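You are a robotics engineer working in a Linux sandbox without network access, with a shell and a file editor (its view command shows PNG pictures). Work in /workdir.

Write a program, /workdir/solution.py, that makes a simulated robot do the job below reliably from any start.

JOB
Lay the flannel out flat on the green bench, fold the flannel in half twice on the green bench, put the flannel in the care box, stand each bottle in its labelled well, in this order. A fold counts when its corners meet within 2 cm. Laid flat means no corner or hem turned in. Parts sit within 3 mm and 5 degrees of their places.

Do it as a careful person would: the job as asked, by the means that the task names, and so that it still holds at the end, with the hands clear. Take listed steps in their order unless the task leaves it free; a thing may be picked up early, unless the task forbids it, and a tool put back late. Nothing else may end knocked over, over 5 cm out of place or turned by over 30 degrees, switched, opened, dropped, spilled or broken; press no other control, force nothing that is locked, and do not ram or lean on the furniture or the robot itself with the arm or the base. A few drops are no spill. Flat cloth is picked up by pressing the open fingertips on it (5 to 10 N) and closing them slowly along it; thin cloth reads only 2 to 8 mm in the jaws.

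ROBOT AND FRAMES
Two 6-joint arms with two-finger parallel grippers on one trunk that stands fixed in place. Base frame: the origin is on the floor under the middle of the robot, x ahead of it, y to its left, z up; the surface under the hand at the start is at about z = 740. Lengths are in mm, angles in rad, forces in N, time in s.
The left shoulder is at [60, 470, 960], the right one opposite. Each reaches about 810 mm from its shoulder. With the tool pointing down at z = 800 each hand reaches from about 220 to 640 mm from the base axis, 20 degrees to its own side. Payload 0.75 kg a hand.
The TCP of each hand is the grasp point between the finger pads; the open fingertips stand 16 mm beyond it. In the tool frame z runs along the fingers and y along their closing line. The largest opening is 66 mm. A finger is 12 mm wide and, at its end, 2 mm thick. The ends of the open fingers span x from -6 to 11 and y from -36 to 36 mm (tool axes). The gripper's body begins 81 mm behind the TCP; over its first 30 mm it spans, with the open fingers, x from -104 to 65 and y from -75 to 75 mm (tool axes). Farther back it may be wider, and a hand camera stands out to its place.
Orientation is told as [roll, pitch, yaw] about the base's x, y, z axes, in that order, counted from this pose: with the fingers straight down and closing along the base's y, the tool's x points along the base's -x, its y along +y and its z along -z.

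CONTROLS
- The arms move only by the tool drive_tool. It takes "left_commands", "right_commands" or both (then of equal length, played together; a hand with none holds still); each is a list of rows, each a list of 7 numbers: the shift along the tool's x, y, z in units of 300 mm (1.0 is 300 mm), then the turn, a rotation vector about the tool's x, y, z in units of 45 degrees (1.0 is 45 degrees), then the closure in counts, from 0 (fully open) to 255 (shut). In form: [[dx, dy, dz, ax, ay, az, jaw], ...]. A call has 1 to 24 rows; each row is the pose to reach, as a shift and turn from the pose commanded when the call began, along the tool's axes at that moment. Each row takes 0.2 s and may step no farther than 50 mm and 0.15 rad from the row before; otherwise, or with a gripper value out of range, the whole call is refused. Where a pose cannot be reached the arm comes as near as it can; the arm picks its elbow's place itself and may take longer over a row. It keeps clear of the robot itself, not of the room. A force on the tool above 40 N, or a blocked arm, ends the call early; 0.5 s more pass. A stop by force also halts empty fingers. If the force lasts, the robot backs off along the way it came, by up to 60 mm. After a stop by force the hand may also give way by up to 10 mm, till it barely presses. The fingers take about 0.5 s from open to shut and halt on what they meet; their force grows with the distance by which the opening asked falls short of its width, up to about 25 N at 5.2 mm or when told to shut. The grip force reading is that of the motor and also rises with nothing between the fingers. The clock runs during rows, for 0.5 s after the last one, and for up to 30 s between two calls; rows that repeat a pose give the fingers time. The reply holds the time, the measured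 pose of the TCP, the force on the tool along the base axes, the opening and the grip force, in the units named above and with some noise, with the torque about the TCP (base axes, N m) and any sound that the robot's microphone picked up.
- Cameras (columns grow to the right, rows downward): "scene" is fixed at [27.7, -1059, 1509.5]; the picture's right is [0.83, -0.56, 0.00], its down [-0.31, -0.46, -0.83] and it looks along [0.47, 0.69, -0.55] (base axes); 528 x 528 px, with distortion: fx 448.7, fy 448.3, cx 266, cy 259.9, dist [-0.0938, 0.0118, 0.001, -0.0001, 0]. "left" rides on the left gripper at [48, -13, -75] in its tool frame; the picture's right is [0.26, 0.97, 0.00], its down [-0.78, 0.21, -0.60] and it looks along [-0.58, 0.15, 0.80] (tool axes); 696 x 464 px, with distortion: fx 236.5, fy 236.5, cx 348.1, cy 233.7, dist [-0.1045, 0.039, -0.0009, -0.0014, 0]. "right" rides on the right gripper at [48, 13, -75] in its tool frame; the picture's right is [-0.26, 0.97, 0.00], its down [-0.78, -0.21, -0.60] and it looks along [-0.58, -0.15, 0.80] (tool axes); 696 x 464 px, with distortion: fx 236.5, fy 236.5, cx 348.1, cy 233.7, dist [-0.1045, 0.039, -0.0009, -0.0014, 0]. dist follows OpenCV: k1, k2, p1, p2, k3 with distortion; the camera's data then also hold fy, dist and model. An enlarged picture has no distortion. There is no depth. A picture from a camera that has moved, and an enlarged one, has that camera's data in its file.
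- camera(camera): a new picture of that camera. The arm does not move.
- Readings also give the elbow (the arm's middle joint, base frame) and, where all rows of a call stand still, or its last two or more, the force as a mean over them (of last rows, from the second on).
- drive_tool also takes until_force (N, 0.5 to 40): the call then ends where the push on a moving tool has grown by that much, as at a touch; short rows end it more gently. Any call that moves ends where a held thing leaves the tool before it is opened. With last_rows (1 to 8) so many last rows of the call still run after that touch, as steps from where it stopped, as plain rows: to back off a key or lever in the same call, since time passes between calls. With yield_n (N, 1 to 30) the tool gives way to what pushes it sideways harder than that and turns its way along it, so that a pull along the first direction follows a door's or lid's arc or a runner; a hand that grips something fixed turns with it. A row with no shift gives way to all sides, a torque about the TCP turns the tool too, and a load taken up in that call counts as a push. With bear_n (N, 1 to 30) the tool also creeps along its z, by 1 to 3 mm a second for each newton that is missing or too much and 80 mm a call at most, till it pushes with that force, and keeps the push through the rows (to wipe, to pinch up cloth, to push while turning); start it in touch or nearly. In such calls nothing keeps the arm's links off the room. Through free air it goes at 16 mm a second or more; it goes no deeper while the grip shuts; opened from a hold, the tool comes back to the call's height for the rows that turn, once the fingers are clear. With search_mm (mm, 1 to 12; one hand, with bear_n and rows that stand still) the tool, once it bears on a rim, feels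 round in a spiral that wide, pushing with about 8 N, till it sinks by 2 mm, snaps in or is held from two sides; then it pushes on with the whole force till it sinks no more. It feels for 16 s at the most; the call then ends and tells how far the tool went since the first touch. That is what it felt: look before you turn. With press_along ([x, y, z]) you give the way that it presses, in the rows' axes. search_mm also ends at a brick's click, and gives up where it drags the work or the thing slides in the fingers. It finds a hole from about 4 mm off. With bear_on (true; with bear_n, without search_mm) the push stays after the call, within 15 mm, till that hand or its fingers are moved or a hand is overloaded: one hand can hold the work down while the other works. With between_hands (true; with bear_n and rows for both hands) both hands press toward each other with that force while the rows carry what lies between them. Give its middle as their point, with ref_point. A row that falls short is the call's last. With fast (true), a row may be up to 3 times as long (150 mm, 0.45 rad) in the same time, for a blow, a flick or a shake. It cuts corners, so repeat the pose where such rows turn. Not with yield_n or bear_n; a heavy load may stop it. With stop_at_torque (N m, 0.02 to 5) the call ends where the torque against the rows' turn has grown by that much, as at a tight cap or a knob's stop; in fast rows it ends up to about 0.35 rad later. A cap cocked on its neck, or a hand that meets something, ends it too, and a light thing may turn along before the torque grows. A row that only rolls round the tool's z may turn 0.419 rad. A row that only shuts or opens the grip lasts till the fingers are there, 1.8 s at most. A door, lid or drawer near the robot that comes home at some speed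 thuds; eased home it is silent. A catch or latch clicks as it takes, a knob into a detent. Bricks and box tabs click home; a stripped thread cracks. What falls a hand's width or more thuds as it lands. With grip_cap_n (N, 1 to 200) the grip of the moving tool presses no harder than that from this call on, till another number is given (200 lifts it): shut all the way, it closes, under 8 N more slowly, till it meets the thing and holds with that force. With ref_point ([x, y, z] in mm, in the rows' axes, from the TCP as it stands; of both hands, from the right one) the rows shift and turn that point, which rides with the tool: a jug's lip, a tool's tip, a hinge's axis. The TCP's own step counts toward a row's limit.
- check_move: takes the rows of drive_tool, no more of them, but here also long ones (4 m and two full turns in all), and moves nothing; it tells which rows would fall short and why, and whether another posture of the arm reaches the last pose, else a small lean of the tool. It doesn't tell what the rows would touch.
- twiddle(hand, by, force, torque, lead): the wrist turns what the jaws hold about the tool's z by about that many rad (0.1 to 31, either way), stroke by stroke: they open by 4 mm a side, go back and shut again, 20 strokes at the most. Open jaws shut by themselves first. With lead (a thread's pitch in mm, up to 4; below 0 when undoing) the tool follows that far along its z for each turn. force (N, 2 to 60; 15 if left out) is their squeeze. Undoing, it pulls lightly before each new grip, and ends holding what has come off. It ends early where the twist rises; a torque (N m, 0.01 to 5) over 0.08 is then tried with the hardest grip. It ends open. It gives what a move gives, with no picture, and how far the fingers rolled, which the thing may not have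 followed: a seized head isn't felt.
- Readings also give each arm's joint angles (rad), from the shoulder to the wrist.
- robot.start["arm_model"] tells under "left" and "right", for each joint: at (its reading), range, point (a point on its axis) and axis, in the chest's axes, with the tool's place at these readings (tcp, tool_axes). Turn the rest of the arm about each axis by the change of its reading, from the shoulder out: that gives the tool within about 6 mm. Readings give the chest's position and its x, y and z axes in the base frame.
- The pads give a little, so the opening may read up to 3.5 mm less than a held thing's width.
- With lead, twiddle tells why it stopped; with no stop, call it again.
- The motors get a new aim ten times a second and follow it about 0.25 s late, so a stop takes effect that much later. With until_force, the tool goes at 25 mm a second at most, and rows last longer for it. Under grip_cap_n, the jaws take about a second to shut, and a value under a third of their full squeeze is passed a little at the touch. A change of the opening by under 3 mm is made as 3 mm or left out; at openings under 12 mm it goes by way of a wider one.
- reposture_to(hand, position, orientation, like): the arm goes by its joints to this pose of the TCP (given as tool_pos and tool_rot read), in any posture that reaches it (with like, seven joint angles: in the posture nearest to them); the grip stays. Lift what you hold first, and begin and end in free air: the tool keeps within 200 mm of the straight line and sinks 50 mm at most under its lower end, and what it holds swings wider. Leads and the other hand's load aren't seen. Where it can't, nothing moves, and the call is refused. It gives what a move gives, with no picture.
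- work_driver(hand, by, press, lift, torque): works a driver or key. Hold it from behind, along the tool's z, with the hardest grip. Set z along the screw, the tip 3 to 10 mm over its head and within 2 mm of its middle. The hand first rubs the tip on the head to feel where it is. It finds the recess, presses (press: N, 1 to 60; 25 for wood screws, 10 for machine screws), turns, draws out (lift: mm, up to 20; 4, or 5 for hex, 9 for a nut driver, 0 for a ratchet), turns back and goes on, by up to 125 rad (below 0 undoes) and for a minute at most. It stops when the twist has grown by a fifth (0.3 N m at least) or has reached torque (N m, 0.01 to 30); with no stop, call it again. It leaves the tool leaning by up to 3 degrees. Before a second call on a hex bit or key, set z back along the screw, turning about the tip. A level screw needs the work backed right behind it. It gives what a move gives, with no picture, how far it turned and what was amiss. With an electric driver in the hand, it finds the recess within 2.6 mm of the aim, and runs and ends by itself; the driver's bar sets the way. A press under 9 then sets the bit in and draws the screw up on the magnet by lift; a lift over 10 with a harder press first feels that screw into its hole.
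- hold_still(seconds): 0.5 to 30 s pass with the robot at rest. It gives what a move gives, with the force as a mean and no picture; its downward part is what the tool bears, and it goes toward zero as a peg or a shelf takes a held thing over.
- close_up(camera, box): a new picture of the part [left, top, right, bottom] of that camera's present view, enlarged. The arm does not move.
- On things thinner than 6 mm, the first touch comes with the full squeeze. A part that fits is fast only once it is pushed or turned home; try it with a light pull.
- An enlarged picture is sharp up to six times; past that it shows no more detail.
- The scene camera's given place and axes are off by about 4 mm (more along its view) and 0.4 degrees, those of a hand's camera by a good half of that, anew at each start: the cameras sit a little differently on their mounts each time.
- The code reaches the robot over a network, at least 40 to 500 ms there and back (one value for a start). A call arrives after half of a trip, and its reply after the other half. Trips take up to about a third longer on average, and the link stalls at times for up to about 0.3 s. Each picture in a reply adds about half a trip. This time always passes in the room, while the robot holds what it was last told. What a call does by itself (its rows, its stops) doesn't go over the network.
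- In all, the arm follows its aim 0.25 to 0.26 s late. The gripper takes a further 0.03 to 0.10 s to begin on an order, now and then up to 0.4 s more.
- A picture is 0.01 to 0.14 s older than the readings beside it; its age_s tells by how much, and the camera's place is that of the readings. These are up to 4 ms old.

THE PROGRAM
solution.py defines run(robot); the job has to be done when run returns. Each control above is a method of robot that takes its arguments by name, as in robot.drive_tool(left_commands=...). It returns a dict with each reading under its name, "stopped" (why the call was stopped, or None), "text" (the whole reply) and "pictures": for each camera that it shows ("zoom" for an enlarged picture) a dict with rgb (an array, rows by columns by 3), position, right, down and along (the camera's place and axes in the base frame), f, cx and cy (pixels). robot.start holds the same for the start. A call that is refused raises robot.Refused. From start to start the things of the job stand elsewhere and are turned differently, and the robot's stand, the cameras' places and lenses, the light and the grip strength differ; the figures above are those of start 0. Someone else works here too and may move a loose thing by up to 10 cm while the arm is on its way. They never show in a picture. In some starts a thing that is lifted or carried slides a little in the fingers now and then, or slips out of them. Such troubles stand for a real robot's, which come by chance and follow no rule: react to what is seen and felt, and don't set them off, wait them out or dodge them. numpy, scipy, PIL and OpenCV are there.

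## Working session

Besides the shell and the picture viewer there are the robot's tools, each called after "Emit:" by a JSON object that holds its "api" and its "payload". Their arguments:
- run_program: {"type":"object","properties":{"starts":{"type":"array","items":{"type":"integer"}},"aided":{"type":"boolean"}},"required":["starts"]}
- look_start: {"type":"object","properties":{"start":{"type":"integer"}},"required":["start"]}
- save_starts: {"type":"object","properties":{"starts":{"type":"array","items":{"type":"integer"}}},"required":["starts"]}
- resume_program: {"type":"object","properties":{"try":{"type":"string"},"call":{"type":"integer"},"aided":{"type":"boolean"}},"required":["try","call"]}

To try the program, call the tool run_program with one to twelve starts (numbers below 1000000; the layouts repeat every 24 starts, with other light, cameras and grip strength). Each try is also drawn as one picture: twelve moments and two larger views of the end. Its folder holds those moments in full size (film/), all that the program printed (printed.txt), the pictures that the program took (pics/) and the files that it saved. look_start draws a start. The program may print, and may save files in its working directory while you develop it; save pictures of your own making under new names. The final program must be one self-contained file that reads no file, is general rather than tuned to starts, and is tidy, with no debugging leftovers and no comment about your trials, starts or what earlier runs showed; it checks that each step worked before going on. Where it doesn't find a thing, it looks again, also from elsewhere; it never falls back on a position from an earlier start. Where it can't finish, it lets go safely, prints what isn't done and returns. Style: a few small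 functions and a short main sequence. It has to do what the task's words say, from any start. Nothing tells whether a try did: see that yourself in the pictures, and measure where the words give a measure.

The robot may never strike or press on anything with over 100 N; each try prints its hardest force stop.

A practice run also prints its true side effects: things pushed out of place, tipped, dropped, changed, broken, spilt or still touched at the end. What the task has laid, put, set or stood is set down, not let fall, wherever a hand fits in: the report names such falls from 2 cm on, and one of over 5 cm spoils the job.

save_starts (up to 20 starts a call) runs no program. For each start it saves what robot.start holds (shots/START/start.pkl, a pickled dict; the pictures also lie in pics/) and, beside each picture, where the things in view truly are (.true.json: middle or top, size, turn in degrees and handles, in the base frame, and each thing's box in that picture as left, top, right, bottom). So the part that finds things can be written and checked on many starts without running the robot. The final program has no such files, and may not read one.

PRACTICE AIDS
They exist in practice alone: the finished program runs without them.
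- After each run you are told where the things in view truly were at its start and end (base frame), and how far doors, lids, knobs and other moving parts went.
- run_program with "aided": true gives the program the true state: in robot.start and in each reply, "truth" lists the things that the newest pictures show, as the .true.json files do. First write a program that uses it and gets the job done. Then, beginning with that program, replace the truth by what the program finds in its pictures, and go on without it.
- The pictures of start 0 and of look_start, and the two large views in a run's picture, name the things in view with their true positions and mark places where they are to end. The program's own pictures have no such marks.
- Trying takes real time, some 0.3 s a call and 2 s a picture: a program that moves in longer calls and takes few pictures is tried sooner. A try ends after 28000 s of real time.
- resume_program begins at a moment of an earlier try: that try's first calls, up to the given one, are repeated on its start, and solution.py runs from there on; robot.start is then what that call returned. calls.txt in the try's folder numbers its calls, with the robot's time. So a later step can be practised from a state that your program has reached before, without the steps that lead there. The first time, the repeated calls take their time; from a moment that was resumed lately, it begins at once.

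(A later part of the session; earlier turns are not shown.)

```bash
cd /workdir && cat src/cloth.py
```

```text
# ---------------------------------------------------------------- seeing the flannel

class Sheet:
    """The flannel's shape on the bench, as several views show it together."""
    CELL = 1.5

    def __init__(self, rig, views, earlier=None):
        self.views, self.points = views, grid(rig.bench, BENCH_HALF - 3, self.CELL, 1)
        pictures = [view.from_above(self.points) for view in views]
        green = np.any([is_green(rgb) for rgb in pictures], 0)
        shown = np.any([is_orange(rgb, view.gain) for rgb, view in zip(pictures, views)], 0)
        orange = (shown if earlier is None else shown | earlier.mask) & ~green
        orange = cv2.morphologyEx(orange.astype(np.uint8), cv2.MORPH_CLOSE, np.ones((3, 3)))
        contours = cv2.findContours(orange, cv2.RETR_EXTERNAL, cv2.CHAIN_APPROX_NONE)[0]
        contour = max(contours, key=cv2.contourArea, default=None)
        if contour is None or cv2.contourArea(contour) * self.CELL ** 2 < 3000:
            raise Trouble("the flannel is not to be seen")
        self.mask = cv2.drawContours(np.zeros_like(orange), [contour], 0, 1, -1) > 0
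        self.area = self.mask.sum() * self.CELL ** 2
        self.inside = self.points[self.mask]
        self.raised = self.points[shown & ~self.mask]  # what stands above the bench shows beside its own place
        self.middle = self.inside.mean(0)
        cells = contour[:, 0, 1], contour[:, 0, 0]
        self.outline = self.points[cells]
        self.clear = cv2.dilate(green.astype(np.uint8), np.ones((9, 9)))[cells] > 0

    def angles(self, cells):
        """The inner angle at each point of the outline, between the points so many cells to either side."""
        before, after = (np.roll(self.outline, k, 0) - self.outline for k in (cells, -cells))
        return np.arctan2(np.cross(after, before)[:, 2], (before * after).sum(1)) % math.tau

    def bulk(self, point):
        """How much the cloth near a point stands up from the bench (0 to 1)."""
        return (norm(self.raised - point) < 40).sum() * self.CELL ** 2 / (math.pi * 40 ** 2)

    def tips(self):
        """Points that stand out: for each its place, the way out and how much it looks like a corner (0 to 1)."""
        angles = np.array([self.angles(cells) for cells in (10, 20, 32)])
        sharp = angles[1]
        peaks = (sharp < 2.5) & np.all([sharp <= np.roll(sharp, k) for k in range(-14, 15)], 0)
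        outward = unit(2 * self.outline - np.roll(self.outline, 20, 0) - np.roll(self.outline, -20, 0))
        square = np.exp(-(((angles - 1.64) / 0.33) ** 2).mean(0)) * self.clear
        return [(self.outline[k], outward[k], square[k] * (0.5 + 0.5 * math.exp(-self.bulk(self.outline[k]) / 0.08)))
                for k in np.flatnonzero(peaks & self.clear)]

    def same_tip(self, point, outward):
        """The tip that another look showed at about this place."""
        near = self.outline[norm(self.outline - point) < 45]
        if len(near) == 0:
            raise Trouble("the flannel is no longer where it was")
        return near[(near @ outward).argmax()]

    def grip_near(self, point, yaw, gap, margin):
        """The place nearest to a point at which both open fingertips stand on the cloth."""
        depth = cv2.distanceTransform(self.mask.astype(np.uint8), cv2.DIST_L2, 5) * self.CELL
        places = self.inside[norm(self.inside - point) < 90]
        ends = [a * toward(yaw) + b * toward(yaw + math.pi / 2) for a in (-5, 5) for b in (-gap / 2, 0, gap / 2)]
        cells = np.round((places[:, None] + ends - self.points[0, 0])[..., :2] / self.CELL).astype(int)
        cells = np.clip(cells, 0, np.array(depth.shape) - 1)
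        short = np.maximum(margin - depth[cells[..., 0], cells[..., 1]], 0).sum(1)
        return places[(norm(places - point) + 4 * short).argmin()]

    def corners(self):
        """Where the four straight sides of the outline meet: near right, far right, far left, near left."""
        corners = np.c_[cv2.boxPoints(cv2.minAreaRect(self.outline[:, :2].astype(np.float32))), [TOP] * 4]
        corners = np.array(sorted(corners, key=lambda corner: bearing(corner - self.middle)))
        for window in (25, 12, 8):
            lines = []
            for a, b in zip(corners, np.roll(corners, -1, 0)):
                along = (self.outline - a) @ unit(b - a) / norm(b - a)
                off = (self.outline - a) @ np.cross(UP, unit(b - a))
                side = self.outline[(along > 0.08) & (along < 0.92) & (np.abs(off) < window)]
                side = side if len(side) >= 10 else np.array([a, b])
                lines.append(cv2.fitLine(side[:, :2].astype(np.float32), cv2.DIST_HUBER, 0, 0.01, 0.01).ravel())
            corners = np.array([at_height(p[2:] + p[:2] * np.linalg.lstsq(np.c_[p[:2], -q[:2]], q[2:] - p[2:])[0][0], 0)
                                for p, q in zip(lines[-1:] + lines, lines)])
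        return corners

    def missing(self, corners):
        """How far each of these corners lies from the cloth."""
        return norm(self.outline[:, None] - corners).min(0)


def sides(corners):
    return norm(np.roll(corners, -1, 0) - corners)


def lane(rig, half=CLOTH / 2):
    """The y along which the flannel, reaching so far to either side, is worked: between the arms and clear of the box."""
    return max(0.0, on_box(rig.box, BOX_CORNERS)[:, 1].max() + 35 + max(half, CLOTH / 2))


def near_edge(rig):
    return rig.bench[0] - BENCH_HALF[0]


def watching(hand, point):
    """A pose well above the bench from which the hand's camera sees around this point."""
    way = (point - SHOULDER[hand]) * [1, 1, 0]
    reach = np.clip(norm(way) - 290, 240, 330)
    tilt = min(math.atan2(norm(way) - reach, 330) - 0.1, 0.75)
    return at_height(SHOULDER[hand] + reach * unit(way), 330), facing(bearing(way), tilt)


def views_of(rig, point, hands=HANDS):
    """Pictures of a place by the scene camera and by these empty hands."""
    rise(rig, hands)
    for hand in hands:
        rig.unwind(hand)
        rig.gap[hand] = OPEN
    rig.move({hand: [watching(hand, point)] for hand in hands})
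    return [rig.look(hand) for hand in hands] + [rig.look_at(point, 330)]


def survey(rig, point):
    """The flannel, looked for at this place first and then all over the bench."""
    for place in (point, at_height(rig.bench + [-150, 300], 0), at_height(rig.bench - [150, 200], 0)):
        views = views_of(rig, place)
        try:
            sheet = Sheet(rig, views)
        except Trouble:
            continue
        return sheet if norm(sheet.middle - place) < 130 else Sheet(rig, views_of(rig, sheet.middle))
    raise Trouble("the flannel is not to be seen")


# ---------------------------------------------------------------- handling the flannel

def rise(rig, hands, height=130):
    low = {hand: rig.pose(hand) for hand in hands if rig.tip(hand)[2] < TOP + height - 20}
    if low:
        rig.move({hand: [leaned(hand, tip + (TOP + height - tip[2]) * unit(UP - 0.5 * axes[:, 2]), axes)]
                  for hand, (tip, axes) in low.items()})


def holds(rig, hand):
    return rig.gap[hand] == 0 and 0.6 < rig.opening(hand) < 15


def pinch(rig, poses, gap, follow=STILL):
    """Presses the open fingertips on the cloth and closes them along it, the hands following one finger."""
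    stand(rig, poses, gap)
    gaps = [gap] * 10 + [*np.linspace(gap, 0, 12)] + [0.0] * 2
    if rig.bear({hand: [(follow * (gap - g) / 2, STILL, g) for g in gaps] for hand in poses}, 6):
        rig.drive({hand: [(STILL, STILL, 0.0)] * 3 for hand in poses}, may_stop=True)
    return all(holds(rig, hand) for hand in poses)


def release(rig, hands, gap=30.0):
    rig.drive({hand: [(STILL, STILL, g) for g in np.linspace(4, gap, 5)] for hand in hands}, may_stop=True)


def let_go(rig, hands):
    release(rig, hands)
    rise(rig, hands)


def iron(rig, ways):
    """Presses the shut fingertips on the cloth and opens them, the hands following the finger that goes this way."""
    gaps = [0.0] * 10 + [*np.linspace(4, 60, 14)]
    lines = {hand: level(rig.pose(hand)[1][:, 1]) for hand in ways}
    rig.bear({hand: [(lines[hand] * (lines[hand] @ way) * gap / 2, STILL, gap) for gap in gaps]
              for hand, way in ways.items()}, 4)
    if min(rig.opening(hand) for hand in ways) < 25:
        release(rig, ways)
    rise(rig, ways)


def take(rig, sheet, hand, point, outward, inset, axes):
    """Pinches the cloth by one of its tips, or this far off it, after a close look."""
    for gap, margin in ((38, 4), (52, 7)):
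        rig.gap[hand] = OPEN
        rig.move({hand: [(at_height(point + inset - 25 * outward, 0) + 120 * unit(UP - axes[:, 2]), axes)]})
        sheet = Sheet(rig, [rig.look(hand)], sheet)
        point = sheet.same_tip(point, outward)
        yaw = bearing(np.cross(axes[:, 1], UP))
        place = sheet.grip_near(point + inset, yaw, gap, margin)
        axes = min((facing(yaw, tilt_of(axes) + more) for more in np.arange(0, 0.3, 0.03)),
                   key=lambda option: overreach(hand, place, option))
        if pinch(rig, {hand: (place, axes)}, gap, 0.8 * axes[:, 1] * (unit(place - point) @ axes[:, 1])):
            return
        let_go(rig, [hand])
    raise Trouble("the fingers do not get hold of the flannel")


def pinch_poses(hand, point, yaw):
    """Ways to stand both fingertips on the bench at a point, each with how poor it is; yaw is the one wished for."""
    options = []
    for twist in (0, 0.4, -0.4, 0.8, -0.8, 1.2, -1.2, 1.57, -1.57):
        tilts = [tilt for tilt in np.arange(0, 0.85, 0.05) if reaches(hand, at_height(point, -5), facing(yaw + twist, tilt))]
        if abs(yaw + twist - bearing(point - SHOULDER[hand])) < 2.0:
            for tilt in {*tilts[:1], *[tilt for tilt in tilts if tilt > 0.44][:1]}:
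                pose = point, facing(yaw + twist, tilt)
                options.append((14 * abs(twist) + 15 * tilt + 100 * max(tilt - 0.6, 0), balls(hand, *pose), pose[1]))
    return options


def grips(hand, point, outward, yaw, inset=STILL):
    """The like for pinching a tip, each with what take() needs."""
    return [(cost, cover, (point, outward, inset, axes))
            for cost, cover, axes in pinch_poses(hand, point + inset - 25 * outward, yaw)]


def best_grips(lefts, rights):
    """The least poor of these ways for both hands, and how poor it is."""
    best = np.inf, None
    for a in sorted(lefts, key=lambda way: way[0]):
        for b in rights:
            if a[0] + b[0] < best[0] and (room := room_between(a[1], b[1])) > 20:
                best = min(best, (a[0] + b[0] + 2 * max(45 - room, 0), {"left": a[2], "right": b[2]}),
                           key=lambda option: option[0])
    return best


def choose_pair(sheet, laid):
    """Two tips, most likely neighbouring corners and not the two that were just laid, with the way to take each."""
    best, tips = (-2.0, None), sheet.tips()
    for left in tips:
        for right in tips:
            apart, yaw = norm(left[0] - right[0]), bearing(np.cross(left[0] - right[0], UP))
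            if 170 < apart < (350 if sheet.area > 55000 else 450) and abs(yaw) < 1.9:
                cost, pair = best_grips(grips("left", *left[:2], yaw), grips("right", *right[:2], yaw))
                score = 1.5 * (left[2] + right[2]) - abs(apart - CLOTH) / 90 - (cost + 10 * abs(yaw)) / 70
                score -= 1.5 * (len(laid) > 0 and norm(laid - [left[0], right[0]]).max() < 60)
                best = max(best, (score, pair), key=lambda option: option[0])
    return best[1]


def hem_pair(sheet, far, inset):
    """The ways to take the near or the far hem, this far from its corners."""
    corners = sheet.corners()[[2, 1] if far else [3, 0]]
    along, ways = unit(corners[0] - corners[1]), []
    for hand, corner in zip(HANDS, corners):
        outward, shift = unit(corner - sheet.middle), -SIDE[hand] * inset * along
        tip = sheet.same_tip(corner, outward)
        ways.append(grips(hand, tip, outward, bearing(np.cross(along, UP)), shift + corner - tip if inset else STILL))
    return best_grips(*ways)[1]


def trail(rig, hand):
    """Lets the flannel hang from one hand and draws it out on the bench toward the other arm."""
    end = vec(max(410, near_edge(rig) + 140), -SIDE[hand] * 45, 0)
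    way = SIDE[hand] * LEFT * (1 if hand == "left" else 0.4)
    tip = rig.tip(hand)
    track = [at_height((tip + end + 200 * way) / 2, max(tip[2] - TOP, 200)), at_height(end + 420 * way, 410)]
    rig.move({hand: [reaching(hand, point) for point in track]}, 32, ease=5)
    track = [at_height(end + along * way, height) for along, height in ((370, 360), (190, 180), (0, 18))]
    rig.move({hand: [reaching(hand, point) for point in track]}, 32, ease=5)
    iron(rig, {hand: STILL})


def take_one(rig, sheet, hands, merit):
    """Takes the tip of the greatest merit with one of these hands and returns that hand."""
    options = [(merit(*tip) - cost + 30 * (hand == "left"), hand, grip) for tip in sheet.tips() for hand in hands
               for cost, _, grip in grips(hand, *tip[:2], bearing(tip[0] - SHOULDER[hand]))]
    if not options:
        raise Trouble("the flannel is out of reach")
    _, hand, grip = max(options, key=lambda option: option[0])
    take(rig, sheet, hand, *grip)
    return hand


def fetch(rig, sheet):
    """With one hand, draws the flannel to where both reach it or, if it is there, trails it out by its likeliest corner."""
    shift = vec(max(400, near_edge(rig) + 120), 110, sheet.middle[2]) - sheet.middle
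    if norm(shift) < 60 or sheet.area > 45000:
        return trail(rig, take_one(rig, sheet, HANDS, lambda tip, _, square: 30 * square + 0.3 * norm(tip - sheet.middle)))
    hand = take_one(rig, sheet, HANDS, lambda tip, *_: (tip - sheet.middle) @ unit(shift))
    start = rig.tip(hand)
    end = start + shift + 20 * unit(shift)
    rig.move({hand: [reaching(hand, at_height(*place)) for place in ((start, 26), (end, 26), (end, 18))]}, 20, ease=5)
    iron(rig, {hand: 0.6 * unit(shift)})


def span(rig):
    return norm(rig.tip("left") - rig.tip("right"))


def holding(middle, half, twists, lean=0.3):
    """Poses with the hands to either side of middle, each twisted as it took the cloth, and room between them."""
    yaw = bearing(np.cross(half, UP))
    while True:
        poses = {hand: leaned(hand, middle + SIDE[hand] * half,
                              turn(-SIDE[hand] * lean * toward(yaw)) @ facing(yaw + twists[hand])) for hand in HANDS}
        lean += 0.1
        if room_between(*(balls(hand, *poses[hand]) for hand in HANDS)) > 30 or lean > 0.9:
            return poses


def squared(poses):
    """The like poses in which each hand's two fingertips are level, if the arms have room for them."""
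    level_poses = {}
    for hand, (tip, axes) in poses.items():
        options = pinch_poses(hand, tip, bearing(np.cross(axes[:, 1], UP)))
        level_poses[hand] = tip, min(options, key=lambda option: option[0])[2] if options else axes
    return level_poses if room_between(*(balls(hand, *level_poses[hand]) for hand in HANDS)) > 15 else poses


def carry(rig, stations, step=30.0):
    rig.move({hand: [poses[hand] for poses in stations] for hand in HANDS}, step, ease=5)


def stretch(rig, poses):
    """Moves the hands apart till the cloth between them holds them back."""
    for step in range(18):
        before = span(rig)
        rig.move({hand: [(rig.tip(hand) + SIDE[hand] * 7 * LEFT, poses[hand][1])] for hand in HANDS})
        if step > 1 and span(rig) - before < 10.5:
            break


def lay(rig, sheet, turn_over):
    """Lifts the flannel between the hands, pulls it taut and draws it out on the bench; returns where they let go."""
    left, right = rig.tip("left"), rig.tip("right")
    middle, half = (left + right) / 2, (left - right) * [0.5, 0.5, 0]
    ahead = level(np.cross(half, UP))
    twists = {hand: turn_between(facing(bearing(ahead)), facing(bearing(-rig.pose(hand)[1][:, 0])))[2] for hand in HANDS}
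    high, width = vec(470, lane(rig), TOP + 335), norm(half) - 13
    carry(rig, [holding(at_height(middle, 60), half, twists, 0.1),
                holding(at_height((middle + high) / 2, 240), width * level(level(half) + LEFT), twists),
                holding(high, width * LEFT, twists)])
    stretch(rig, holding(high, width * LEFT, twists))
    half, near = (span(rig) / 2 - 2) * LEFT, max(NEAR, near_edge(rig) + 25)
    outward = span(rig) > CLOTH or ((middle - sheet.middle) @ ahead > 0) != turn_over
    start, end = (230, 605) if outward else (near + 375, near)

    def station(share, height, lean=0.3):
        return holding(vec(start + share * (end - start), lane(rig, half[1] + 5), TOP + height), half, twists, lean)

    carry(rig, [station(0, 320)], 25)
    carry(rig, [station(0.2, 275), station(0.62, 125, 0.2), station(0.88, 50, 0.1), squared(station(1, 20, 0))], 28)
    laid = np.array([rig.tip(hand) for hand in HANDS])
    if turn_over:
        let_go(rig, HANDS)
    else:
        iron(rig, {hand: 0.6 * SIDE[hand] * LEFT for hand in HANDS})
    return laid


def put_down(rig):
    """After a mishap: brings whatever the hands still hold down to the bench and lets go."""
    for _ in range(3):
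        holders = [hand for hand in HANDS if holds(rig, hand)]
        try:
            if len(holders) == 1 and rig.tip(holders[0])[2] > TOP + 100:
                rig.grip({*HANDS} - {*holders}, OPEN)
                park(rig, {*HANDS} - {*holders})
                trail(rig, holders[0])
            elif holders:
                shift = AHEAD * (near_edge(rig) + 170 - rig.tip(holders[0])[0]) * (rig.tip(holders[0])[2] > TOP + 100)
                rig.move({hand: [leaned(hand, tip, rig.pose(hand)[1])
                                 for tip in (rig.tip(hand) + shift, at_height(rig.tip(hand) + shift, 25))]
                          for hand in holders}, 30)
            return let_go(rig, HANDS)
        except Trouble:
            continue


def stand(rig, poses, gap, height=13):
    """Brings the fingertips to just above these points of the bench."""
    rig.gap.update({hand: gap for hand in poses})
    low = {hand: (at_height(point, height + 11 * math.sin(tilt_of(axes))) - 2 * level(point - SHOULDER[hand]), axes)
           for hand, (point, axes) in poses.items()}  # pressing spreads an arm a little
    rig.move({hand: [(tip + 60 * UP, axes), (tip + 8 * UP, axes)] for hand, (tip, axes) in low.items()})
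    rig.settle(low, 2.0, 0.015)


def sweep(rig, corner, way):
    """Pins the cloth with one fingertip while the other, held a little higher, strokes a corner outward."""
    options = [(cost + 100 * abs(axes[:, 0] @ way), hand, axes) for hand in HANDS for side in (-1, 1)
               for cost, _, axes in pinch_poses(hand, corner - 30 * way, bearing(side * np.cross(UP, way)))]
    if options:
        _, hand, axes = min(options, key=lambda option: option[0])
        heel = 8 * math.sin(tilt_of(axes)) * level(axes[:, 2])
        stand(rig, {hand: (corner - 64 * way + heel, turn(0.05 * np.cross(way, UP)) @ axes)}, 0.0)
        gaps = [0.0] * 9 + [*np.linspace(4, OPEN, 13)] + [OPEN] * 2
        rig.bear({hand: [(way * gap / 2, STILL, gap) for gap in gaps]}, 4)
        rise(rig, [hand])
        rig.move({hand: [watching(hand, corner)]})


def flaws(sheet):
    """The numbers of the corners that are turned in or stand up."""
    corners = sheet.corners()
    bulks = np.array([sheet.bulk(point) for point in corners])
    return {*np.flatnonzero((sheet.missing(corners) > 12.5) | (bulks > 0.12))}


def is_spread(sheet, leeway):
    """Whether the flannel has its full length and width."""
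    return (np.sort(sides(sheet.corners())) > vec(293, 293, 312, 312) - leeway).all() and sheet.area > 92500 - 350 * leeway


def shake_out(rig, sheet, pair, turn_over=False):
    """Lays the flannel by this pair of grips and returns where the hands let go."""
    for hand in HANDS:
        take(rig, sheet, hand, *pair[hand])
    return lay(rig, sheet, turn_over)


def smooth(rig, sheet, bad):
    """Strokes these corners outward."""
    corners = sheet.corners()
    for k in bad:
        sweep(rig, corners[k], unit(unit(corners[k] - corners[[k - 1, k - 3]]).sum(0)))


def turn_out(rig, sheet, pair, far):
    """Turns the flannel over by the near or the far hem, strokes out the other hem's corners and lays it by those."""
    laid = shake_out(rig, sheet, pair, turn_over=True)
    sheet = survey(rig, vec(450, lane(rig), TOP))
    if sheet.area < 68000:
        return laid
    if bad := flaws(sheet) & HEMS[far]:
        smooth(rig, sheet, bad)
        sheet = survey(rig, sheet.middle)
    pair = hem_pair(sheet, far, 0)
    return shake_out(rig, sheet, pair) if pair else laid


def lay_again(rig, sheet, thorough):
    """Lays a nearly flat flannel anew by its better hem, if need be by way of its other face."""
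    bad = flaws(sheet)
    far = len(bad & HEMS[False]) > len(bad & HEMS[True])
    if thorough and bad and (pair := hem_pair(sheet, far, 40)):
        return turn_out(rig, sheet, pair, far)
    if pair := hem_pair(sheet, far, 0) or hem_pair(sheet, not far, 0) or choose_pair(sheet, []):
        return shake_out(rig, sheet, pair)
    raise Trouble("the flannel is out of reach")


def flatten(rig):
    """Shakes the flannel out and smooths it till it lies flat, and returns its shape."""
    place, areas, laid, relays, swept = vec(450, lane(rig) + 120, TOP), [], [], 0, False
    for _ in range(ROUNDS):
        sheet = survey(rig, place)
        place, bad = vec(450, lane(rig), TOP), flaws(sheet)
        if is_spread(sheet, 10 + min(relays, 5)) and not bad:
            return sheet
        swept = bad and not swept and is_spread(sheet, 16)
        areas.append(sheet.area)
        stuck = len(areas) > 3 and max(areas[-3:]) < min(1.05 * areas[-4], 65000)
        try:
            if swept:
                smooth(rig, sheet, bad)
            elif sheet.area > 80000 and sheet.missing(sheet.corners()).max() < 45:
                relays += 1
                laid = lay_again(rig, sheet, relays % 2 == 0)
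            elif not stuck and (pair := choose_pair(sheet, laid)):
                laid = shake_out(rig, sheet, pair)
            else:
                areas, laid = [], []
                fetch(rig, sheet)
        except Trouble:
            put_down(rig)
    raise Trouble("the flannel does not come to lie flat")
```

```bash
cd /workdir && cat src/bottles.py && cat src/dbg.py dev/gl.py dev/cal.py dev/g36.py r.sh l.sh dev/mb.py dev/mv.py
```

```text
# ---------------------------------------------------------------- seeing the bottles and the box

def greenness(rgb):
    return np.clip((rgb[..., 1] - np.maximum(rgb[..., 0], rgb[..., 2])) / (rgb[..., 1] + 15) / 0.15, 0, 1)


def likeness(view, name, feet, way=UP, sunk=False):
    """How much the picture looks like this bottle (0 to 1) with its foot at each of a grid of places."""
    radius, height, redness = BOTTLES[name]
    sight = view.position - feet
    near = radius * unit(sight - (sight @ way)[..., None] * way)
    body, label, cap = (view.from_above(feet + offset) for offset in (
        0.9 * near + (height - 24) * way if sunk else near + 12 * way, near + 48 * way, 0.6 * near + (height - 5) * way))
    tests = ((np.abs(np.log((body[..., 0] + 1) / (body[..., 1] + 1) / redness)) < 0.23) & (body[..., 1] > 2.1 * body[..., 2]),
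             (label.min(-1) > 0.62 * label.max(-1)) & (label[..., 0] > np.maximum(0.88 * label[..., 1], 70)),
             (cap.max(-1) > 1) & (cap.max(-1) < 75) & ~is_green(cap))
    return np.prod([cv2.blur(test.astype(np.float32), (4, 4)) for test in tests], 0)


def fit_bottle(view, name, guess, whole=True):
    """The place near a guess at which the outline of the bottle, or of its lower part, stands out best from the green."""
    radius, height, _ = BOTTLES[name]
    yaw = bearing(view.position - guess)
    rim = [(toward(yaw + a), radius - 1, 0.5) for a in np.linspace(-1.2, 1.2, 13)]
    rim += [(toward(yaw + side * 1.45), radius, z) for side in (-1, 1) for z in np.linspace(4, height - 30 if whole else 22, 9)]
    rim += [(-toward(yaw + a), 11, height) for a in np.linspace(-1, 1, 7) if whole]
    outer, inner = (np.array([(r + step) * way + z * UP for way, r, z in rim]) for step in (1.5, -1.5))
    for half, step in ((16, 2), (3, 0.25)):
        places = grid(guess, half, step).reshape(-1, 1, 3)
        contrast = (greenness(view.from_above(places + outer)) - greenness(view.from_above(places + inner))).mean(1)
        guess = places[contrast > contrast.max() - 0.02, 0].mean(0)
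    return guess, contrast.max()


def off_box(box, points):
    """How far these points lie outside the box's outline."""
    local = ((points - at_height(box, 0)) @ turn(UP * box[2]))[..., :2]
    return np.maximum(local - BOX_CORNERS[0, :2], BOX_CORNERS[2, :2] - local).max(-1)


def find_bottles(rig, names):
    """Where these bottles stand on the bench; one that is seen nowhere is left out."""
    places = grid(rig.bench, BENCH_HALF - 10, 3)
    scores = dict.fromkeys(names, 0.0)
    for look, (x, y) in enumerate(((100, -300), (100, -30), (-100, -400), (100, 250), (-150, 0), (200, -450))):
        point = at_height(rig.bench + [x, y], 0)
        for view in views_of(rig, point, ["right" if point[1] < 100 else "left"]):
            scores = {name: scores[name] + likeness(view, name, places) * (off_box(rig.box, places) > 5) for name in names}
        if look and all(score.max() > 0.9 for score in scores.values()):
            break
    return {name: places[np.unravel_index(score.argmax(), score.shape)]
            for name, score in scores.items() if score.max() > 0.5}


def find_box(rig):
    """Looks where the box stands now."""
    views = views_of(rig, on_box(rig.box, STILL), ["right"])
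    for guess in (rig.box, rough_box(views[0], rig.bench)):
        box, rest = fit_borders(views, lambda view, box: (view, [part[-64:] for part in borders(rig.bench, box, view.position)]),
                                guess, vec(40, 40, 0.2), (20, 12, 6, 4, 3))
        if rest < 1.2:
            rig.box = box
            return views
    raise Trouble("the care box is not to be seen")


def find_well(view, box, name):
    """The middle of the mouth of the well that fits this bottle, and how clearly it shows (0 to 1)."""
    radius = BOTTLES[name][0] + 0.8
    points = on_box(box, grid(vec(0, WELLS), (108, 36), 0.5, STRIP - TOP))
    red = view.from_above(points)[..., 0]
    light = np.clip(red / np.percentile(red, 75) - 0.5, 0, 0.5) * 2
    off = norm(grid(STILL, 24, 0.5)[..., :2]) - radius
    ring = np.sign(off) * (np.abs(off) < 2.5)
    fit = cv2.filter2D(light, -1, ring / np.where(ring > 0, (ring > 0).sum(), (ring < 0).sum()))[40:-40, 40:-40]
    return points[40:-40, 40:-40][fit > fit.max() - 0.01].mean(0), fit.max()


def seated(rig):
    """The places of the bottles that stand in the wells."""
    views = [*find_box(rig), rig.look_at(on_box(rig.box, vec(0, WELLS, 50)), 130)]
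    places = on_box(rig.box, grid(vec(0, WELLS), (90, 6), 1.5, 4 - TOP))
    scores = {name: sum(likeness(view, name, places, sunk=True) for view in views) for name in BOTTLES}
    return {name: places[np.unravel_index(score.argmax(), score.shape)] for name, score in scores.items() if score.max() > 0.5}


# ---------------------------------------------------------------- handling the bottles

def around(point, others, tilts):
    """The best axes for the right hand to hold a bottle at this point, clear of other bottles."""
    options = []
    for spin in (0, 0.3, -0.3, 0.6, -0.6, 0.9, -0.9):
        for tilt in tilts:
            axes = facing(bearing(point - SHOULDER["right"]) + spin, tilt)
            tip = point + TIP * axes[:, 2]
            middles, radii = balls("right", tip, axes)
            cover = np.vstack([tip + FINGER_BALLS[:, :3] @ axes.T, middles[2:]]), np.r_[FINGER_BALLS[:, 3], radii[2:]]
            room = min([room_between(cover, (other + np.outer([20, 50, 84], UP), 18)) for other in others], default=99)
            options.append((100 * tilt + 15 * abs(spin) + 4 * max(10 - room, 0) + 20 * overreach("right", tip, axes), axes))
    return min(options, key=lambda option: option[0])[1]


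def pick(rig, name, foot, others):
    """Grips a bottle below its shoulder and notes where its foot is from the fingertips, in the tool's axes."""
    radius, height, _ = BOTTLES[name]
    axes = around(at_height(foot, height - 36), others, np.arange(0, 1.2, 0.04))
    rig.gap["right"] = OPEN
    for back in (110, 70):
        rig.move({"right": [(at_height(foot, height - 36) + back * (UP - 1.2 * axes[:, 2] * [1, 1, 0]), axes)]})
        foot, contrast = fit_bottle(rig.look("right"), name, foot)
        if contrast < 0.45:
            raise Trouble(f"the {name} bottle is no longer where it was")
    tip = at_height(foot, height - 36) + TIP * axes[:, 2]
    rig.settle({"right": (tip + 62 * UP - 10 * axes[:, 2], axes)}, 2.5)
    rig.move({"right": [(tip - 10 * axes[:, 2], axes)]}, 25)
    rig.settle({"right": (tip, axes)})
    rig.drive({"right": [(STILL, STILL, gap) for gap in (54, 46, 40, 34, 28, 20, 0, 0)]}, may_stop=True)
    if abs(rig.opening("right") - 2 * radius + 1.5) > 4:
        raise Trouble(f"the fingers have missed the {name} bottle")
    seen, contrast = fit_bottle(rig.look("right"), name, foot, whole=False)
    tip, rig.gripped = rig.pose("right")
    rig.held = ((seen if contrast > 0.5 and norm(seen - foot) < 5 else foot) - tip) @ rig.gripped


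def held_foot(rig):
    tip, axes = rig.pose("right")
    return tip + axes @ rig.held


def upright(rig, point, others):
    """The right hand's axes for standing the held bottle at this point."""
    axes = rig.gripped
    best = around(at_height(point, 60), others, [tilt_of(axes)])
    return turn(UP * (bearing(np.cross(best[:, 1], UP)) - bearing(np.cross(axes[:, 1], UP)))) @ axes


def with_foot(rig, point, height, axes):
    """The pose that has the held bottle's foot at this height above a point."""
    return at_height(point, height) - axes @ rig.held, axes


def bring(rig, point, height, axes, others):
    """Carries the held bottle to above this point, over whatever is in the way."""
    start, now = held_foot(rig), rig.pose("right")[1]
    track = np.linspace(start, point, 20)
    over = max(height, 48 if off_box(rig.box, track).min() < 35 else 18)
    over = 120 if any(norm((track - other)[:, :2]).min() < 65 for other in others) else over
    rig.move({"right": [with_foot(rig, start, over, now), with_foot(rig, point, over, axes)]}, 35, ease=3)
    rig.settle({"right": with_foot(rig, point, height, axes)}, 2.5)
    if rig.opening("right") < 20:
        raise Trouble("the bottle has slipped from the fingers")


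def lower(rig, point, floor, axes):
    """Lets the held bottle down on a point by small steps till it bears on something; returns how far it is above the floor."""
    height = held_foot(rig)[2] - TOP
    for _ in range(30):
        rig.move({"right": [with_foot(rig, point if height > STRIP - 6 else held_foot(rig), height - 2.5, axes)]})
        before, height = height, held_foot(rig)[2] - TOP
        if height < floor + 0.5 or before - height < 1.2 and rig.reading["right_ft_force"][2] > 10:
            break
    return height - floor


def leave(rig):
    """Opens the right hand and lifts it off a standing bottle."""
    width = rig.opening("right")
    rig.drive({"right": [(STILL, STILL, min(width + more, OPEN)) for more in (5, 12, 22)]}, may_stop=True)
    tip, axes = rig.pose("right")
    rig.move({"right": [(tip + 70 * UP - 10 * axes[:, 2], axes), leaned("right", tip + 120 * UP - 30 * axes[:, 2], axes)]}, 30)


def free_spot(rig, others):
    """A place beyond the box, away from the flannel's lane, that the right hand reaches well."""
    spots = grid(vec(rig.box[0] + 235, -480), (60, 130), 10).reshape(-1, 3)
    cost = norm(spots - at_height(SHOULDER["right"], 0)) + 0.3 * np.abs(spots[:, 1] + 450)
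    cost += 1000 * (np.abs(spots[:, :2] - rig.bench) > BENCH_HALF - 35).any(1)
    return spots[(cost + sum(20 * np.maximum(85 - norm(spots - other), 0) for other in others)).argmin()]


def set_aside(rig, others):
    """Stands the held bottle on a free part of the bench."""
    spot = free_spot(rig, others)
    axes = upright(rig, spot, others)
    bring(rig, spot, 10, axes, others)
    lower(rig, spot, 0, axes)
    leave(rig)


def stand_in_well(rig, name, well, others):
    """Looks at the held bottle's well from close by and lets the bottle down into it."""
    axes = upright(rig, well, others)
    beside = 54 * level(axes[:, 1]) - 110 * math.sin(tilt_of(axes)) * level(axes[:, 2])
    for off in (0, 1.5, -1.5):
        bring(rig, well + beside, 48, axes, others)
        well, clearness = find_well(rig.look("right"), rig.box, name)
        if clearness < 0.38:
            raise Trouble(f"the well for the {name} bottle is not to be seen")
        aim = well + off * np.cross(UP, level(axes[:, 1]))
        rig.move({"right": [with_foot(rig, aim, 46, axes)]})
        rig.settle({"right": with_foot(rig, aim, 36, axes)}, 1.0)
        if lower(rig, aim, 4, axes) < 11:
            return leave(rig)
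    raise Trouble(f"the {name} bottle does not go into its well")


def move_bottle(rig, feet, names, others, into_well):
    """Takes the nearest of the named bottles and stands it aside or, if it is near enough, in its well."""
    name = min(names, key=lambda name: norm(feet[name] - SHOULDER["right"]))
    others = [*others, *(foot for other, foot in feet.items() if other != name)]
    try:
        if into_well and norm((feet[name] - SHOULDER["right"])[:2]) < 622:
            well = find_well(views_of(rig, on_box(rig.box, vec(-60, WELLS, 0)), ["right"])[0], rig.box, name)[0]
            pick(rig, name, feet[name], others)
            stand_in_well(rig, name, well, others)
        else:
            pick(rig, name, feet[name], others)
            set_aside(rig, others)
    except Trouble:
        if rig.gap["right"] == 0 and rig.opening("right") > 20 and rig.held is not None:
            set_aside(rig, others)
        else:
            leave(rig)
    rig.held = None


def clear_lane(rig):
    """Stands the bottles aside that are where the flannel and the hands have to go."""
    for _ in range(6):
        feet = find_bottles(rig, BOTTLES)
        names = [name for name, foot in feet.items() if foot[1] > lane(rig) - 310 or foot[0] < rig.box[0] + 145]
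        if not names:
            return
        move_bottle(rig, feet, names, [], False)


def place_bottles(rig):
    """Stands each bottle in its well."""
    for _ in range(10):
        wells = seated(rig)
        if len(wells) == len(BOTTLES):
            return
        feet = find_bottles(rig, [name for name in BOTTLES if name not in wells])
        if not feet:
            break
        move_bottle(rig, feet, feet, wells.values(), True)
    raise Trouble("not every bottle is seen standing in its well")


# ================= development aids
import pickle, time, traceback, re
np.set_printoptions(precision=1, suppress=True, linewidth=220, legacy='1.25')
X,Y,Z0=AHEAD,LEFT,STILL
class Spy:
    def __init__(s, robot):
        s.r=robot; s.start=robot.start; s.Refused=robot.Refused; s.n=0; s.truth={}; s.t0=time.time(); s.clock=0; s.note(robot.start)
    def note(s, r):
        s.last=r
        for t in r.get('truth') or []:
            s.truth.setdefault(t['name'],{}).update(t)
        if 'clock' in r: s.clock=r['clock']
    def __getattr__(s, name):
        f=getattr(s.r,name)
        def call(**k):
            r=f(**k); s.n+=1; s.note(r)
            for h in HANDS:
                j=r.get(h+'_joint angles')
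                if j and name=='drive_tool' and h+'_commands' in k and (abs(j[4])>1.9 or abs(j[5])<.12 or j[5]<0 or abs(j[6])>2.8): say('WRIST',h,j,r[h+'_tool_pos'])
            if name=='reposture_to': say('REPOSTURE',k['hand'],r[k['hand']+'_joint angles'])
            if r.get('stopped'): say('STOP', r['stopped'][:130])
            if name=='drive_tool':
                t=' | '.join(l for l in r['text'].split('\n') if not re.match(r'^(clock|left_|right_|chest)',l) and l.strip())
                if not r.get('stopped') and re.search('short|near|reach|limit|thud|sound|slid|slip|felt|sank',t): say('TEXT',t[:260])
            return r
        return call
SPY=RIG=None
def say(*a):
    with open('log.txt','a') as f: print(f'[{SPY.n} t={SPY.clock:.0f} r={time.time()-SPY.t0:.0f}]',*a,file=f)
def dump(view,name):
    im=view.rgb if hasattr(view,'rgb') else view
    cv2.imwrite(f'v{SPY.n:03d}_{name}.jpg',np.clip(im,0,255).astype(np.uint8)[...,::-1],[1,92])
def keep(name,*things):
    def small(t):
        if isinstance(t,View):
            t=copy.copy(t); t.rgb=np.clip(t.rgb,0,255).astype(np.uint8); return dict(t.__dict__)
        if isinstance(t,(list,tuple)): return [small(u) for u in t]
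        return t
    pickle.dump([small(things),copy.deepcopy(SPY.truth)],open(f'k{SPY.n:03d}_{name}.pkl','wb'))
def aided(): return 'flannel' in SPY.truth
def own(): return np.array(SPY.truth['flannel']['own_corners']) if aided() else np.zeros((4,3))
def told():
    t=SPY.truth.get('flannel'); return f"{np.array(t['own_corners']).astype(int).tolist()} open {t['lies_open']} top {t['top_z']}" if t else ''
def meet():
    c=own(); return np.sort(norm(c[:,None]-c)[np.triu_indices(4,1)]).round().astype(int).tolist()
def snap(rig,name,point=None,radius=260):
    if point is None: point=vec(*SPY.truth['flannel']['centre']) if aided() else vec(430,80,760)
    v=rig.look_at(point,radius); dump(v,name); say(name,told(),meet()); return v
def gaps(rig): return [rig.opening(h) for h in HANDS]
def state(rig,h,tag):
    r=rig.reading; say(tag,h,'tip',rig.tip(h),'tilt %.0f'%np.degrees(tilt_of(rig.pose(h)[1])),'gap',r[h+'_finger_gap'],'F',r[h+'_ft_force'])
def cal_text(rig): return 'CAL='+repr(dict(error={k:np.round(v,5).tolist() for k,v in rig.error.items()},bench=np.round(rig.bench,2).tolist(),box=np.round(rig.box,4).tolist()))
def cal_load(rig,c):
    rig.error={k:np.array(v) for k,v in c['error'].items()}; rig.bench=np.array(c['bench']); rig.box=np.array(c['box'])
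def begin(robot):
    global SPY,RIG
    SPY=Spy(robot); RIG=Rig(SPY); return RIG
def setup(robot):
    rig=begin(robot); park(rig); find_bench(rig)
    for h in HANDS: calibrate(rig,h)
    say(cal_text(rig)); return rig
def wrap(name,after=None,before=None):
    f=globals().get(name)
    if f is None: return
    def g(*a,**k):
        if before: before(*a,**k)
        r=f(*a,**k)
        if after: after(r,*a,**k)
        return r
    globals()[name]=g
_ti=Trouble.__init__
def _t(s,*a): _ti(s,*a); say('TROUBLE',*a)
Trouble.__init__=_t
_si=Sheet.__init__
def _s(s,rig,views,*a): s.views=views; _si(s,rig,views,*a)
Sheet.__init__=_s
def plan_view(sheet,half=230):
    "rectified views side by side with the outline"
    g=grid(sheet.middle,half,1,1); out=[]
    best=max(sheet.views,key=lambda v:is_orange(v.from_above(g),v.gain).mean()-2*(v.from_above(g).max(-1)<45).mean()+.03*(v.camera=='scene'))
    im=np.clip(best.from_above(g),0,255).astype(np.uint8)[::-1,::-1].copy()
    px=lambda p:(int(half-(p[1]-sheet.middle[1])),int(half-(p[0]-sheet.middle[0])))
    for p in sheet.outline[::3]: cv2.circle(im,px(p),0,(255,255,255))
    for p in own(): cv2.circle(im,px(p),4,(0,0,255),1)
    return im,px
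def _survey(s,rig,*a):
    keep('survey',s.views,rig.bench); c=s.corners()
    say('survey area %.0f'%s.area,'sides',sides(c).round(),'miss',s.missing(c).round(),'bulk',[round(s.bulk(p),2) for p in c],told())
    im,px=plan_view(s)
    for p,o,sc in s.tips(): cv2.putText(im,'%.1f'%sc,px(p+o*14+Y*12),0,.45,(255,255,0),1)
    dump(im,'survey')
wrap('survey',_survey)
_pair=lambda r,s,*a,**k: say('pair',r and [(t[0][:2].round().tolist(),'true' if norm((own()-t[0])[:,:2]).min()<14 else 'no','deep' if t[2].any() else 'end',round(tilt_of(t[3]),2),'c%d'%norm((own()-t[0])[:,:2]).argmin()) for t in r.values()])
wrap('choose_pair',_pair); wrap('hem_pair',_pair)
wrap('pinch',lambda r,rig,poses,gap,*a: say('pinch',r,gap,[(h[0],p[0][:2].round().tolist(),rig.opening(h),'d',int(norm((own()-p[0])[:,:2]).min())) for h,p in poses.items()]))
wrap('stretch',lambda r,rig,p: say('stretched to',int(span(rig)),gaps(rig),rig.reading['left_ft_force'],rig.reading['right_ft_force']),lambda rig,p: say('stretch from',int(span(rig))))
wrap('put_down',None,lambda rig: say('put_down',gaps(rig)))
wrap('trail',None,lambda rig,h: say('trail',h)); wrap('fetch',None,lambda rig,s: say('fetch',s.middle))
wrap('lay',None,lambda rig,s,turn_over: say('lay flip' if turn_over else 'lay'))
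wrap('sweep',None,lambda rig,c,w: say('mend',c))
def tb(name): return np.array(SPY.truth.get(name+' bottle',{}).get('centre',[0,0,0]))
def _fb(r,view,name,guess,whole=True):
    say('fit',name,'err',(r[0]-tb(name))[:2],'moved',(r[0]-guess)[:2],'contrast %.2f'%r[1],whole)
    if r[1]<.55:
        u=view.project(r[0]+10*UP).astype(int); x,y=np.clip(u[0]-150,0,396),np.clip(u[1]-150,0,164); im=view.rgb.copy()
        for p in view.project(np.array([r[0]+BOTTLES[name][0]*toward(a) for a in np.arange(0,6.28,.3)])): cv2.circle(im,tuple(p.round().astype(int)),0,(0,255,255))
        dump(im[y:y+300,x:x+300],'held')
wrap('fit_bottle',_fb)
wrap('find_bottles',lambda r,rig,n: say('bottles',{k:(v[:2].round().tolist(),int(norm((v-tb(k))[:2]))) for k,v in r.items()}))
wrap('find_box',lambda r,rig: say('box',np.round(rig.box[:2],1),round(rig.box[2],3),SPY.truth.get('care box',{}).get('top')))
def _fw(r,view,box,name):
    say('well',name,((r[0]-at_height(box,0))@turn(UP*box[2])),'clear %.2f'%r[1])
    im=view.from_above(grid(r[0],60,.4,STRIP))[::-1,::-1].copy(); cv2.circle(im,(150,150),int((BOTTLES[name][0]+.8)/.4),(255,0,0),1); dump(im,'well')
wrap('find_well',_fw)
wrap('pick',lambda r,rig,n,*a: say('picked',n,'held',rig.held,'tilt %.2f'%tilt_of(rig.gripped),'gap',rig.opening('right')))
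wrap('lower',lambda r,rig,p,f,a: say('lowered to %.1f'%r,'off',(held_foot(rig)-p)[:2],rig.reading['right_ft_force']))
wrap('seated',lambda r,rig: say('seated',list(r)))

def _snap(name,radius=200): return lambda r,rig,*a: (snap(rig,name,None,radius),say('gaps',gaps(rig)))
wrap('first_fold',_snap('fold1')); wrap('second_fold',_snap('fold2',130)); wrap('turn_round',_snap('turned',130)); wrap('put_in_box',_snap('boxed',150))
wrap('clamp',lambda r,rig,h,*a: say('clamp',h,rig.opening(h)))
wrap('take_end',_snap('end_taken'))
def hview(rig,h,p,name):
    "close oblique look by a hand, cropped round p"
    t,a=reaching(h,at_height(p,0),0,.35); rig.gap[h]=OPEN
    rig.move({h:[(at_height(p,0)+95*unit(UP-a[:,2])-25*level(p-SHOULDER[h]),a)]}); v=rig.look(h); u=v.project(p).astype(int)
    x,y=np.clip(u[0]-90,0,516),np.clip(u[1]-90,0,284); dump(v.rgb[y:y+180,x:x+180],name); say(name,told())
def best_axes(h,p,yaw):
    return min([o for y in (yaw,yaw+math.pi,yaw-math.pi) for o in pinch_poses(h,p,y)],key=lambda o:o[0])[2]
import sys,glob,json,os
out={}
for d in sorted(glob.glob('/workdir/runs/*')):
    try:
        l=[x for x in open(d+'/log.txt') if 'CAL=' in x][0]
        f=sorted(glob.glob(d+'/pics/*scene.json'))[0]
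    except Exception: continue
    if int(os.path.basename(d)[:3])<int(sys.argv[1][-3:]) : continue
    out[tuple(round(x) for x in json.load(open(f))['position'])]=eval(l.split('CAL=')[1])
print('CALS=',repr(out))
print("""def resumed(robot):
    rig=begin(robot); cal_load(rig,CALS[min(CALS,key=lambda k:norm(rig.scene.position-k))]); return rig""")
wrap('clamp',lambda r,rig,h,*a: h=='left' and (snap(rig,'clamped',rig.tip(h),130),state(rig,h,'cl')),lambda rig,h,*a: h=='left' and dump(rig.look('left'),'lcam'))
def run(robot):
    rig=resumed(robot)
    try:
        c=own(); w=np.sort(norm(c[:,None]-c)[np.triu_indices(4,1)])[2:].mean(); w=293 if w<304 else 312
        take_end(rig); state(rig,'left','taken'); second_fold(rig,w); survey(rig, rig.tip("left") + 60 * LEFT)
    except Trouble:
        snap(rig,'trouble',rig.tip('left'),120)
#!/bin/bash
# show newest run's log and make its montage
cd /workdir; d=$(ls -d runs/* | tail -1); date +%T; echo $d; grep -v -E 'CAL=|fit ' $d/log.txt | cut -c1-${3:-230}; python3 dev/mv.py "$d/v*.jpg" ${1:-4} ${2:-0.7}
#!/bin/bash
# logs of a batch: ./l.sh 044 'pattern' width
cd /workdir; date +%T; for d in $(ls -dv runs/$1_*); do echo "== $d"; grep -E "${2:-.}" $d/log.txt | grep -v CAL= | cut -c1-${3:-220}; done
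# montage of a batch: mb.py 044 name lastN cols scale [starts]
import sys,glob,cv2,os,re,numpy as np
sys.path.insert(0,'/workdir/dev')
from montage import montage
b,name,n,cols,sc=sys.argv[1],sys.argv[2],int(sys.argv[3]),int(sys.argv[4]),float(sys.argv[5])
ds=sorted(glob.glob(f'/workdir/runs/{b}_*'),key=lambda d:int(d.split('start')[1]))
if len(sys.argv)>6: ds=[d for d in ds if d.split('start')[1] in sys.argv[6].split(',')]
ims=[];labs=[]
for d in ds:
    f=[x for x in sorted(glob.glob(d+'/v*.jpg')) if re.search('_('+name+').jpg',x)]
    f=f[-n:] if n>0 else f[:-n]
    for x in f:
        i=cv2.imread(x); ims.append(cv2.resize(i,None,fx=500/max(i.shape[:2]),fy=500/max(i.shape[:2]),interpolation=cv2.INTER_AREA)); labs.append(d.split('start')[1]+' '+os.path.basename(x)[1:-4])
    for _ in range(abs(n)-len(f) if abs(n)<=cols else 0): ims.append(np.zeros((500,500,3),np.uint8)); labs.append('')
montage(ims,cols,'/workdir/dev/m0.png',labs,sc); print(len(ims))
import sys,glob,cv2,os
sys.path.insert(0,'/workdir/dev')
from montage import montage
pat=sys.argv[1]; cols=int(sys.argv[2]) if len(sys.argv)>2 else 4; sc=float(sys.argv[3]) if len(sys.argv)>3 else .75
f=sorted(glob.glob(pat))
if len(sys.argv)>4: f=eval('f['+sys.argv[4]+']')
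ims=[cv2.imread(x) for x in f]
ims=[cv2.resize(i,None,fx=528/max(i.shape[:2]),fy=528/max(i.shape[:2]),interpolation=cv2.INTER_AREA) for i in ims]
montage(ims,cols,'/workdir/dev/m0.png',[(x.split('/')[-2].split('start')[-1]+' ' if '*' in pat.split('/')[1] else '')+os.path.basename(x)[:-4] for x in f],sc); print(len(f))
```

```bash
cd /workdir && ./l.sh 082 'fold1|end_taken|fold2|turned|boxed' 170 | grep -v '^==' | sed -E 's/open [^ ]+ top [^ ]+//' | head -40; ls runs/083*/ runs/084*/ | head -40; cat dev/parts
```

```text
22:01:36
[214 t=327 r=521] fold1 [[461, 179, 741], [460, -117, 742], [454, -113, 742], [456, 179, 741]]  [5, 7, 292, 292, 296, 296]
[232 t=372 r=614] end_taken [[443, 199, 770], [444, -91, 743], [438, -89, 742], [441, 198, 759]]  [6, 11, 288, 289, 289, 291]
[246 t=395 r=660] fold2 [[454, 66, 744], [458, 66, 742], [452, 66, 741], [462, 82, 744]]  [4, 4, 6, 17, 18, 19]
[258 t=416 r=692] turned [[350, 209, 744], [346, 208, 742], [351, 208, 741], [343, 192, 744]]  [3, 5, 5, 16, 18, 18]
[279 t=461 r=774] boxed [[331, -245, 749], [331, -217, 746], [336, -204, 748], [327, -259, 750]]  [14, 15, 28, 41, 42, 56]
[187 t=286 r=531] fold1 [[447, -130, 741], [442, -131, 741], [447, 180, 745], [446, 181, 746]]  [2, 5, 310, 311, 311, 312]
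[204 t=326 r=612] end_taken [[434, -97, 742], [428, -98, 741], [413, 212, 745], [412, 199, 749]]  [6, 14, 297, 298, 310, 310]
[216 t=352 r=662] fold2 [[463, 30, 742], [457, 27, 741], [466, 247, 748], [451, 44, 766]]  [7, 30, 31, 204, 217, 220]
[228 t=372 r=693] turned [[383, 233, 742], [388, 235, 741], [313, 29, 746], [391, 216, 765]]  [5, 30, 31, 204, 216, 219]
[196 t=320 r=495] fold1 [[470, 194, 745], [461, -94, 743], [464, -100, 741], [460, 196, 745]]  [7, 10, 288, 290, 294, 296]
[292 t=570 r=870] fold1 [[447, -119, 746], [452, -112, 744], [458, 201, 741], [465, 194, 752]]  [9, 15, 306, 313, 314, 320]
[310 t=618 r=983] end_taken [[430, -80, 747], [435, -74, 745], [393, 221, 741], [421, 207, 748]]  [8, 32, 281, 287, 298, 303]
[322 t=644 r=1030] fold2 [[456, 40, 753], [460, 45, 750], [395, 255, 746], [447, 66, 774]]  [7, 34, 35, 198, 220, 224]
[334 t=670 r=1069] turned [[329, 245, 748], [324, 239, 744], [444, 55, 748], [345, 228, 770]]  [9, 32, 35, 201, 220, 222]
[245 t=390 r=619] fold1 [[475, 165, 744], [473, -125, 747], [468, -129, 742], [473, 169, 741]]  [5, 8, 290, 294, 294, 298]
[262 t=427 r=692] end_taken [[458, 190, 765], [454, -99, 747], [450, -104, 743], [451, 189, 766]]  [7, 8, 289, 290, 294, 295]
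[273 t=448 r=741] fold2 [[464, 58, 743], [477, 67, 747], [475, 63, 741], [461, 65, 746]]  [7, 8, 12, 15, 16, 16]
[287 t=472 r=784] turned [[371, 206, 743], [359, 197, 747], [361, 200, 741], [374, 200, 747]]  [7, 8, 12, 14, 15, 16]
[308 t=520 r=891] boxed [[396, -273, 749], [385, -277, 750], [385, -277, 746], [393, -288, 752]]  [4, 12, 12, 14, 15, 16]
[267 t=495 r=868] fold1 [[465, 177, 745], [467, -112, 742], [463, -116, 741], [462, 180, 741]]  [6, 6, 289, 292, 293, 296]
[330 t=639 r=903] fold1 [[460, 177, 741], [457, -116, 741], [463, -122, 746], [462, 173, 744]]  [5, 10, 289, 293, 295, 299]
[218 t=361 r=553] fold1 [[474, 175, 742], [473, -115, 746], [465, -119, 742], [468, 175, 741]]  [6, 10, 290, 290, 294, 294]
[196 t=315 r=477] fold1 [[461, -103, 743], [450, -108, 742], [454, 209, 741], [454, 208, 745]]  [4, 12, 311, 312, 316, 317]
[195 t=305 r=482] fold1 [[463, 171, 743], [461, -123, 742], [460, -121, 741], [463, 177, 741]]  [2, 6, 292, 294, 298, 300]
[213 t=348 r=591] end_taken [[430, 192, 763], [449, -95, 742], [449, -95, 741], [418, 190, 741]]  [1, 25, 287, 287, 288, 288]
[224 t=370 r=645] fold2 [[456, 63, 747], [464, 77, 742], [464, 78, 741], [444, 157, 756]]  [1, 17, 18, 83, 84, 95]
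[237 t=393 r=695] turned [[348, 211, 745], [341, 197, 742], [342, 195, 741], [366, 114, 759]]  [2, 16, 18, 86, 88, 100]
[262 t=448 r=811] boxed [[292, -287, 749], [287, -299, 747], [290, -292, 745], [293, -291, 750]]  [4, 6, 7, 8, 10, 13]
[224 t=324 r=461] fold1 [[477, 197, 741], [471, -96, 745], [469, -99, 741], [471, 199, 741]]  [5, 6, 293, 295, 296, 298]
runs/083_start31/:
calls.txt
film
film.png
log.txt
pics
printed.txt
solution.py
v015_before.jpg
v016_before_scene.jpg
v018_in.jpg
v019_in_scene.jpg
v021_shut.jpg
v025_end_taken.jpg

runs/084_start41/:
calls.txt
film
film.png
log.txt
pics
printed.txt
solution.py
v014_before.jpg
v015_before_scene.jpg
v017_in.jpg
v018_in_scene.jpg
v020_shut.jpg
v024_end_taken.jpg
cloth bottles fold
```

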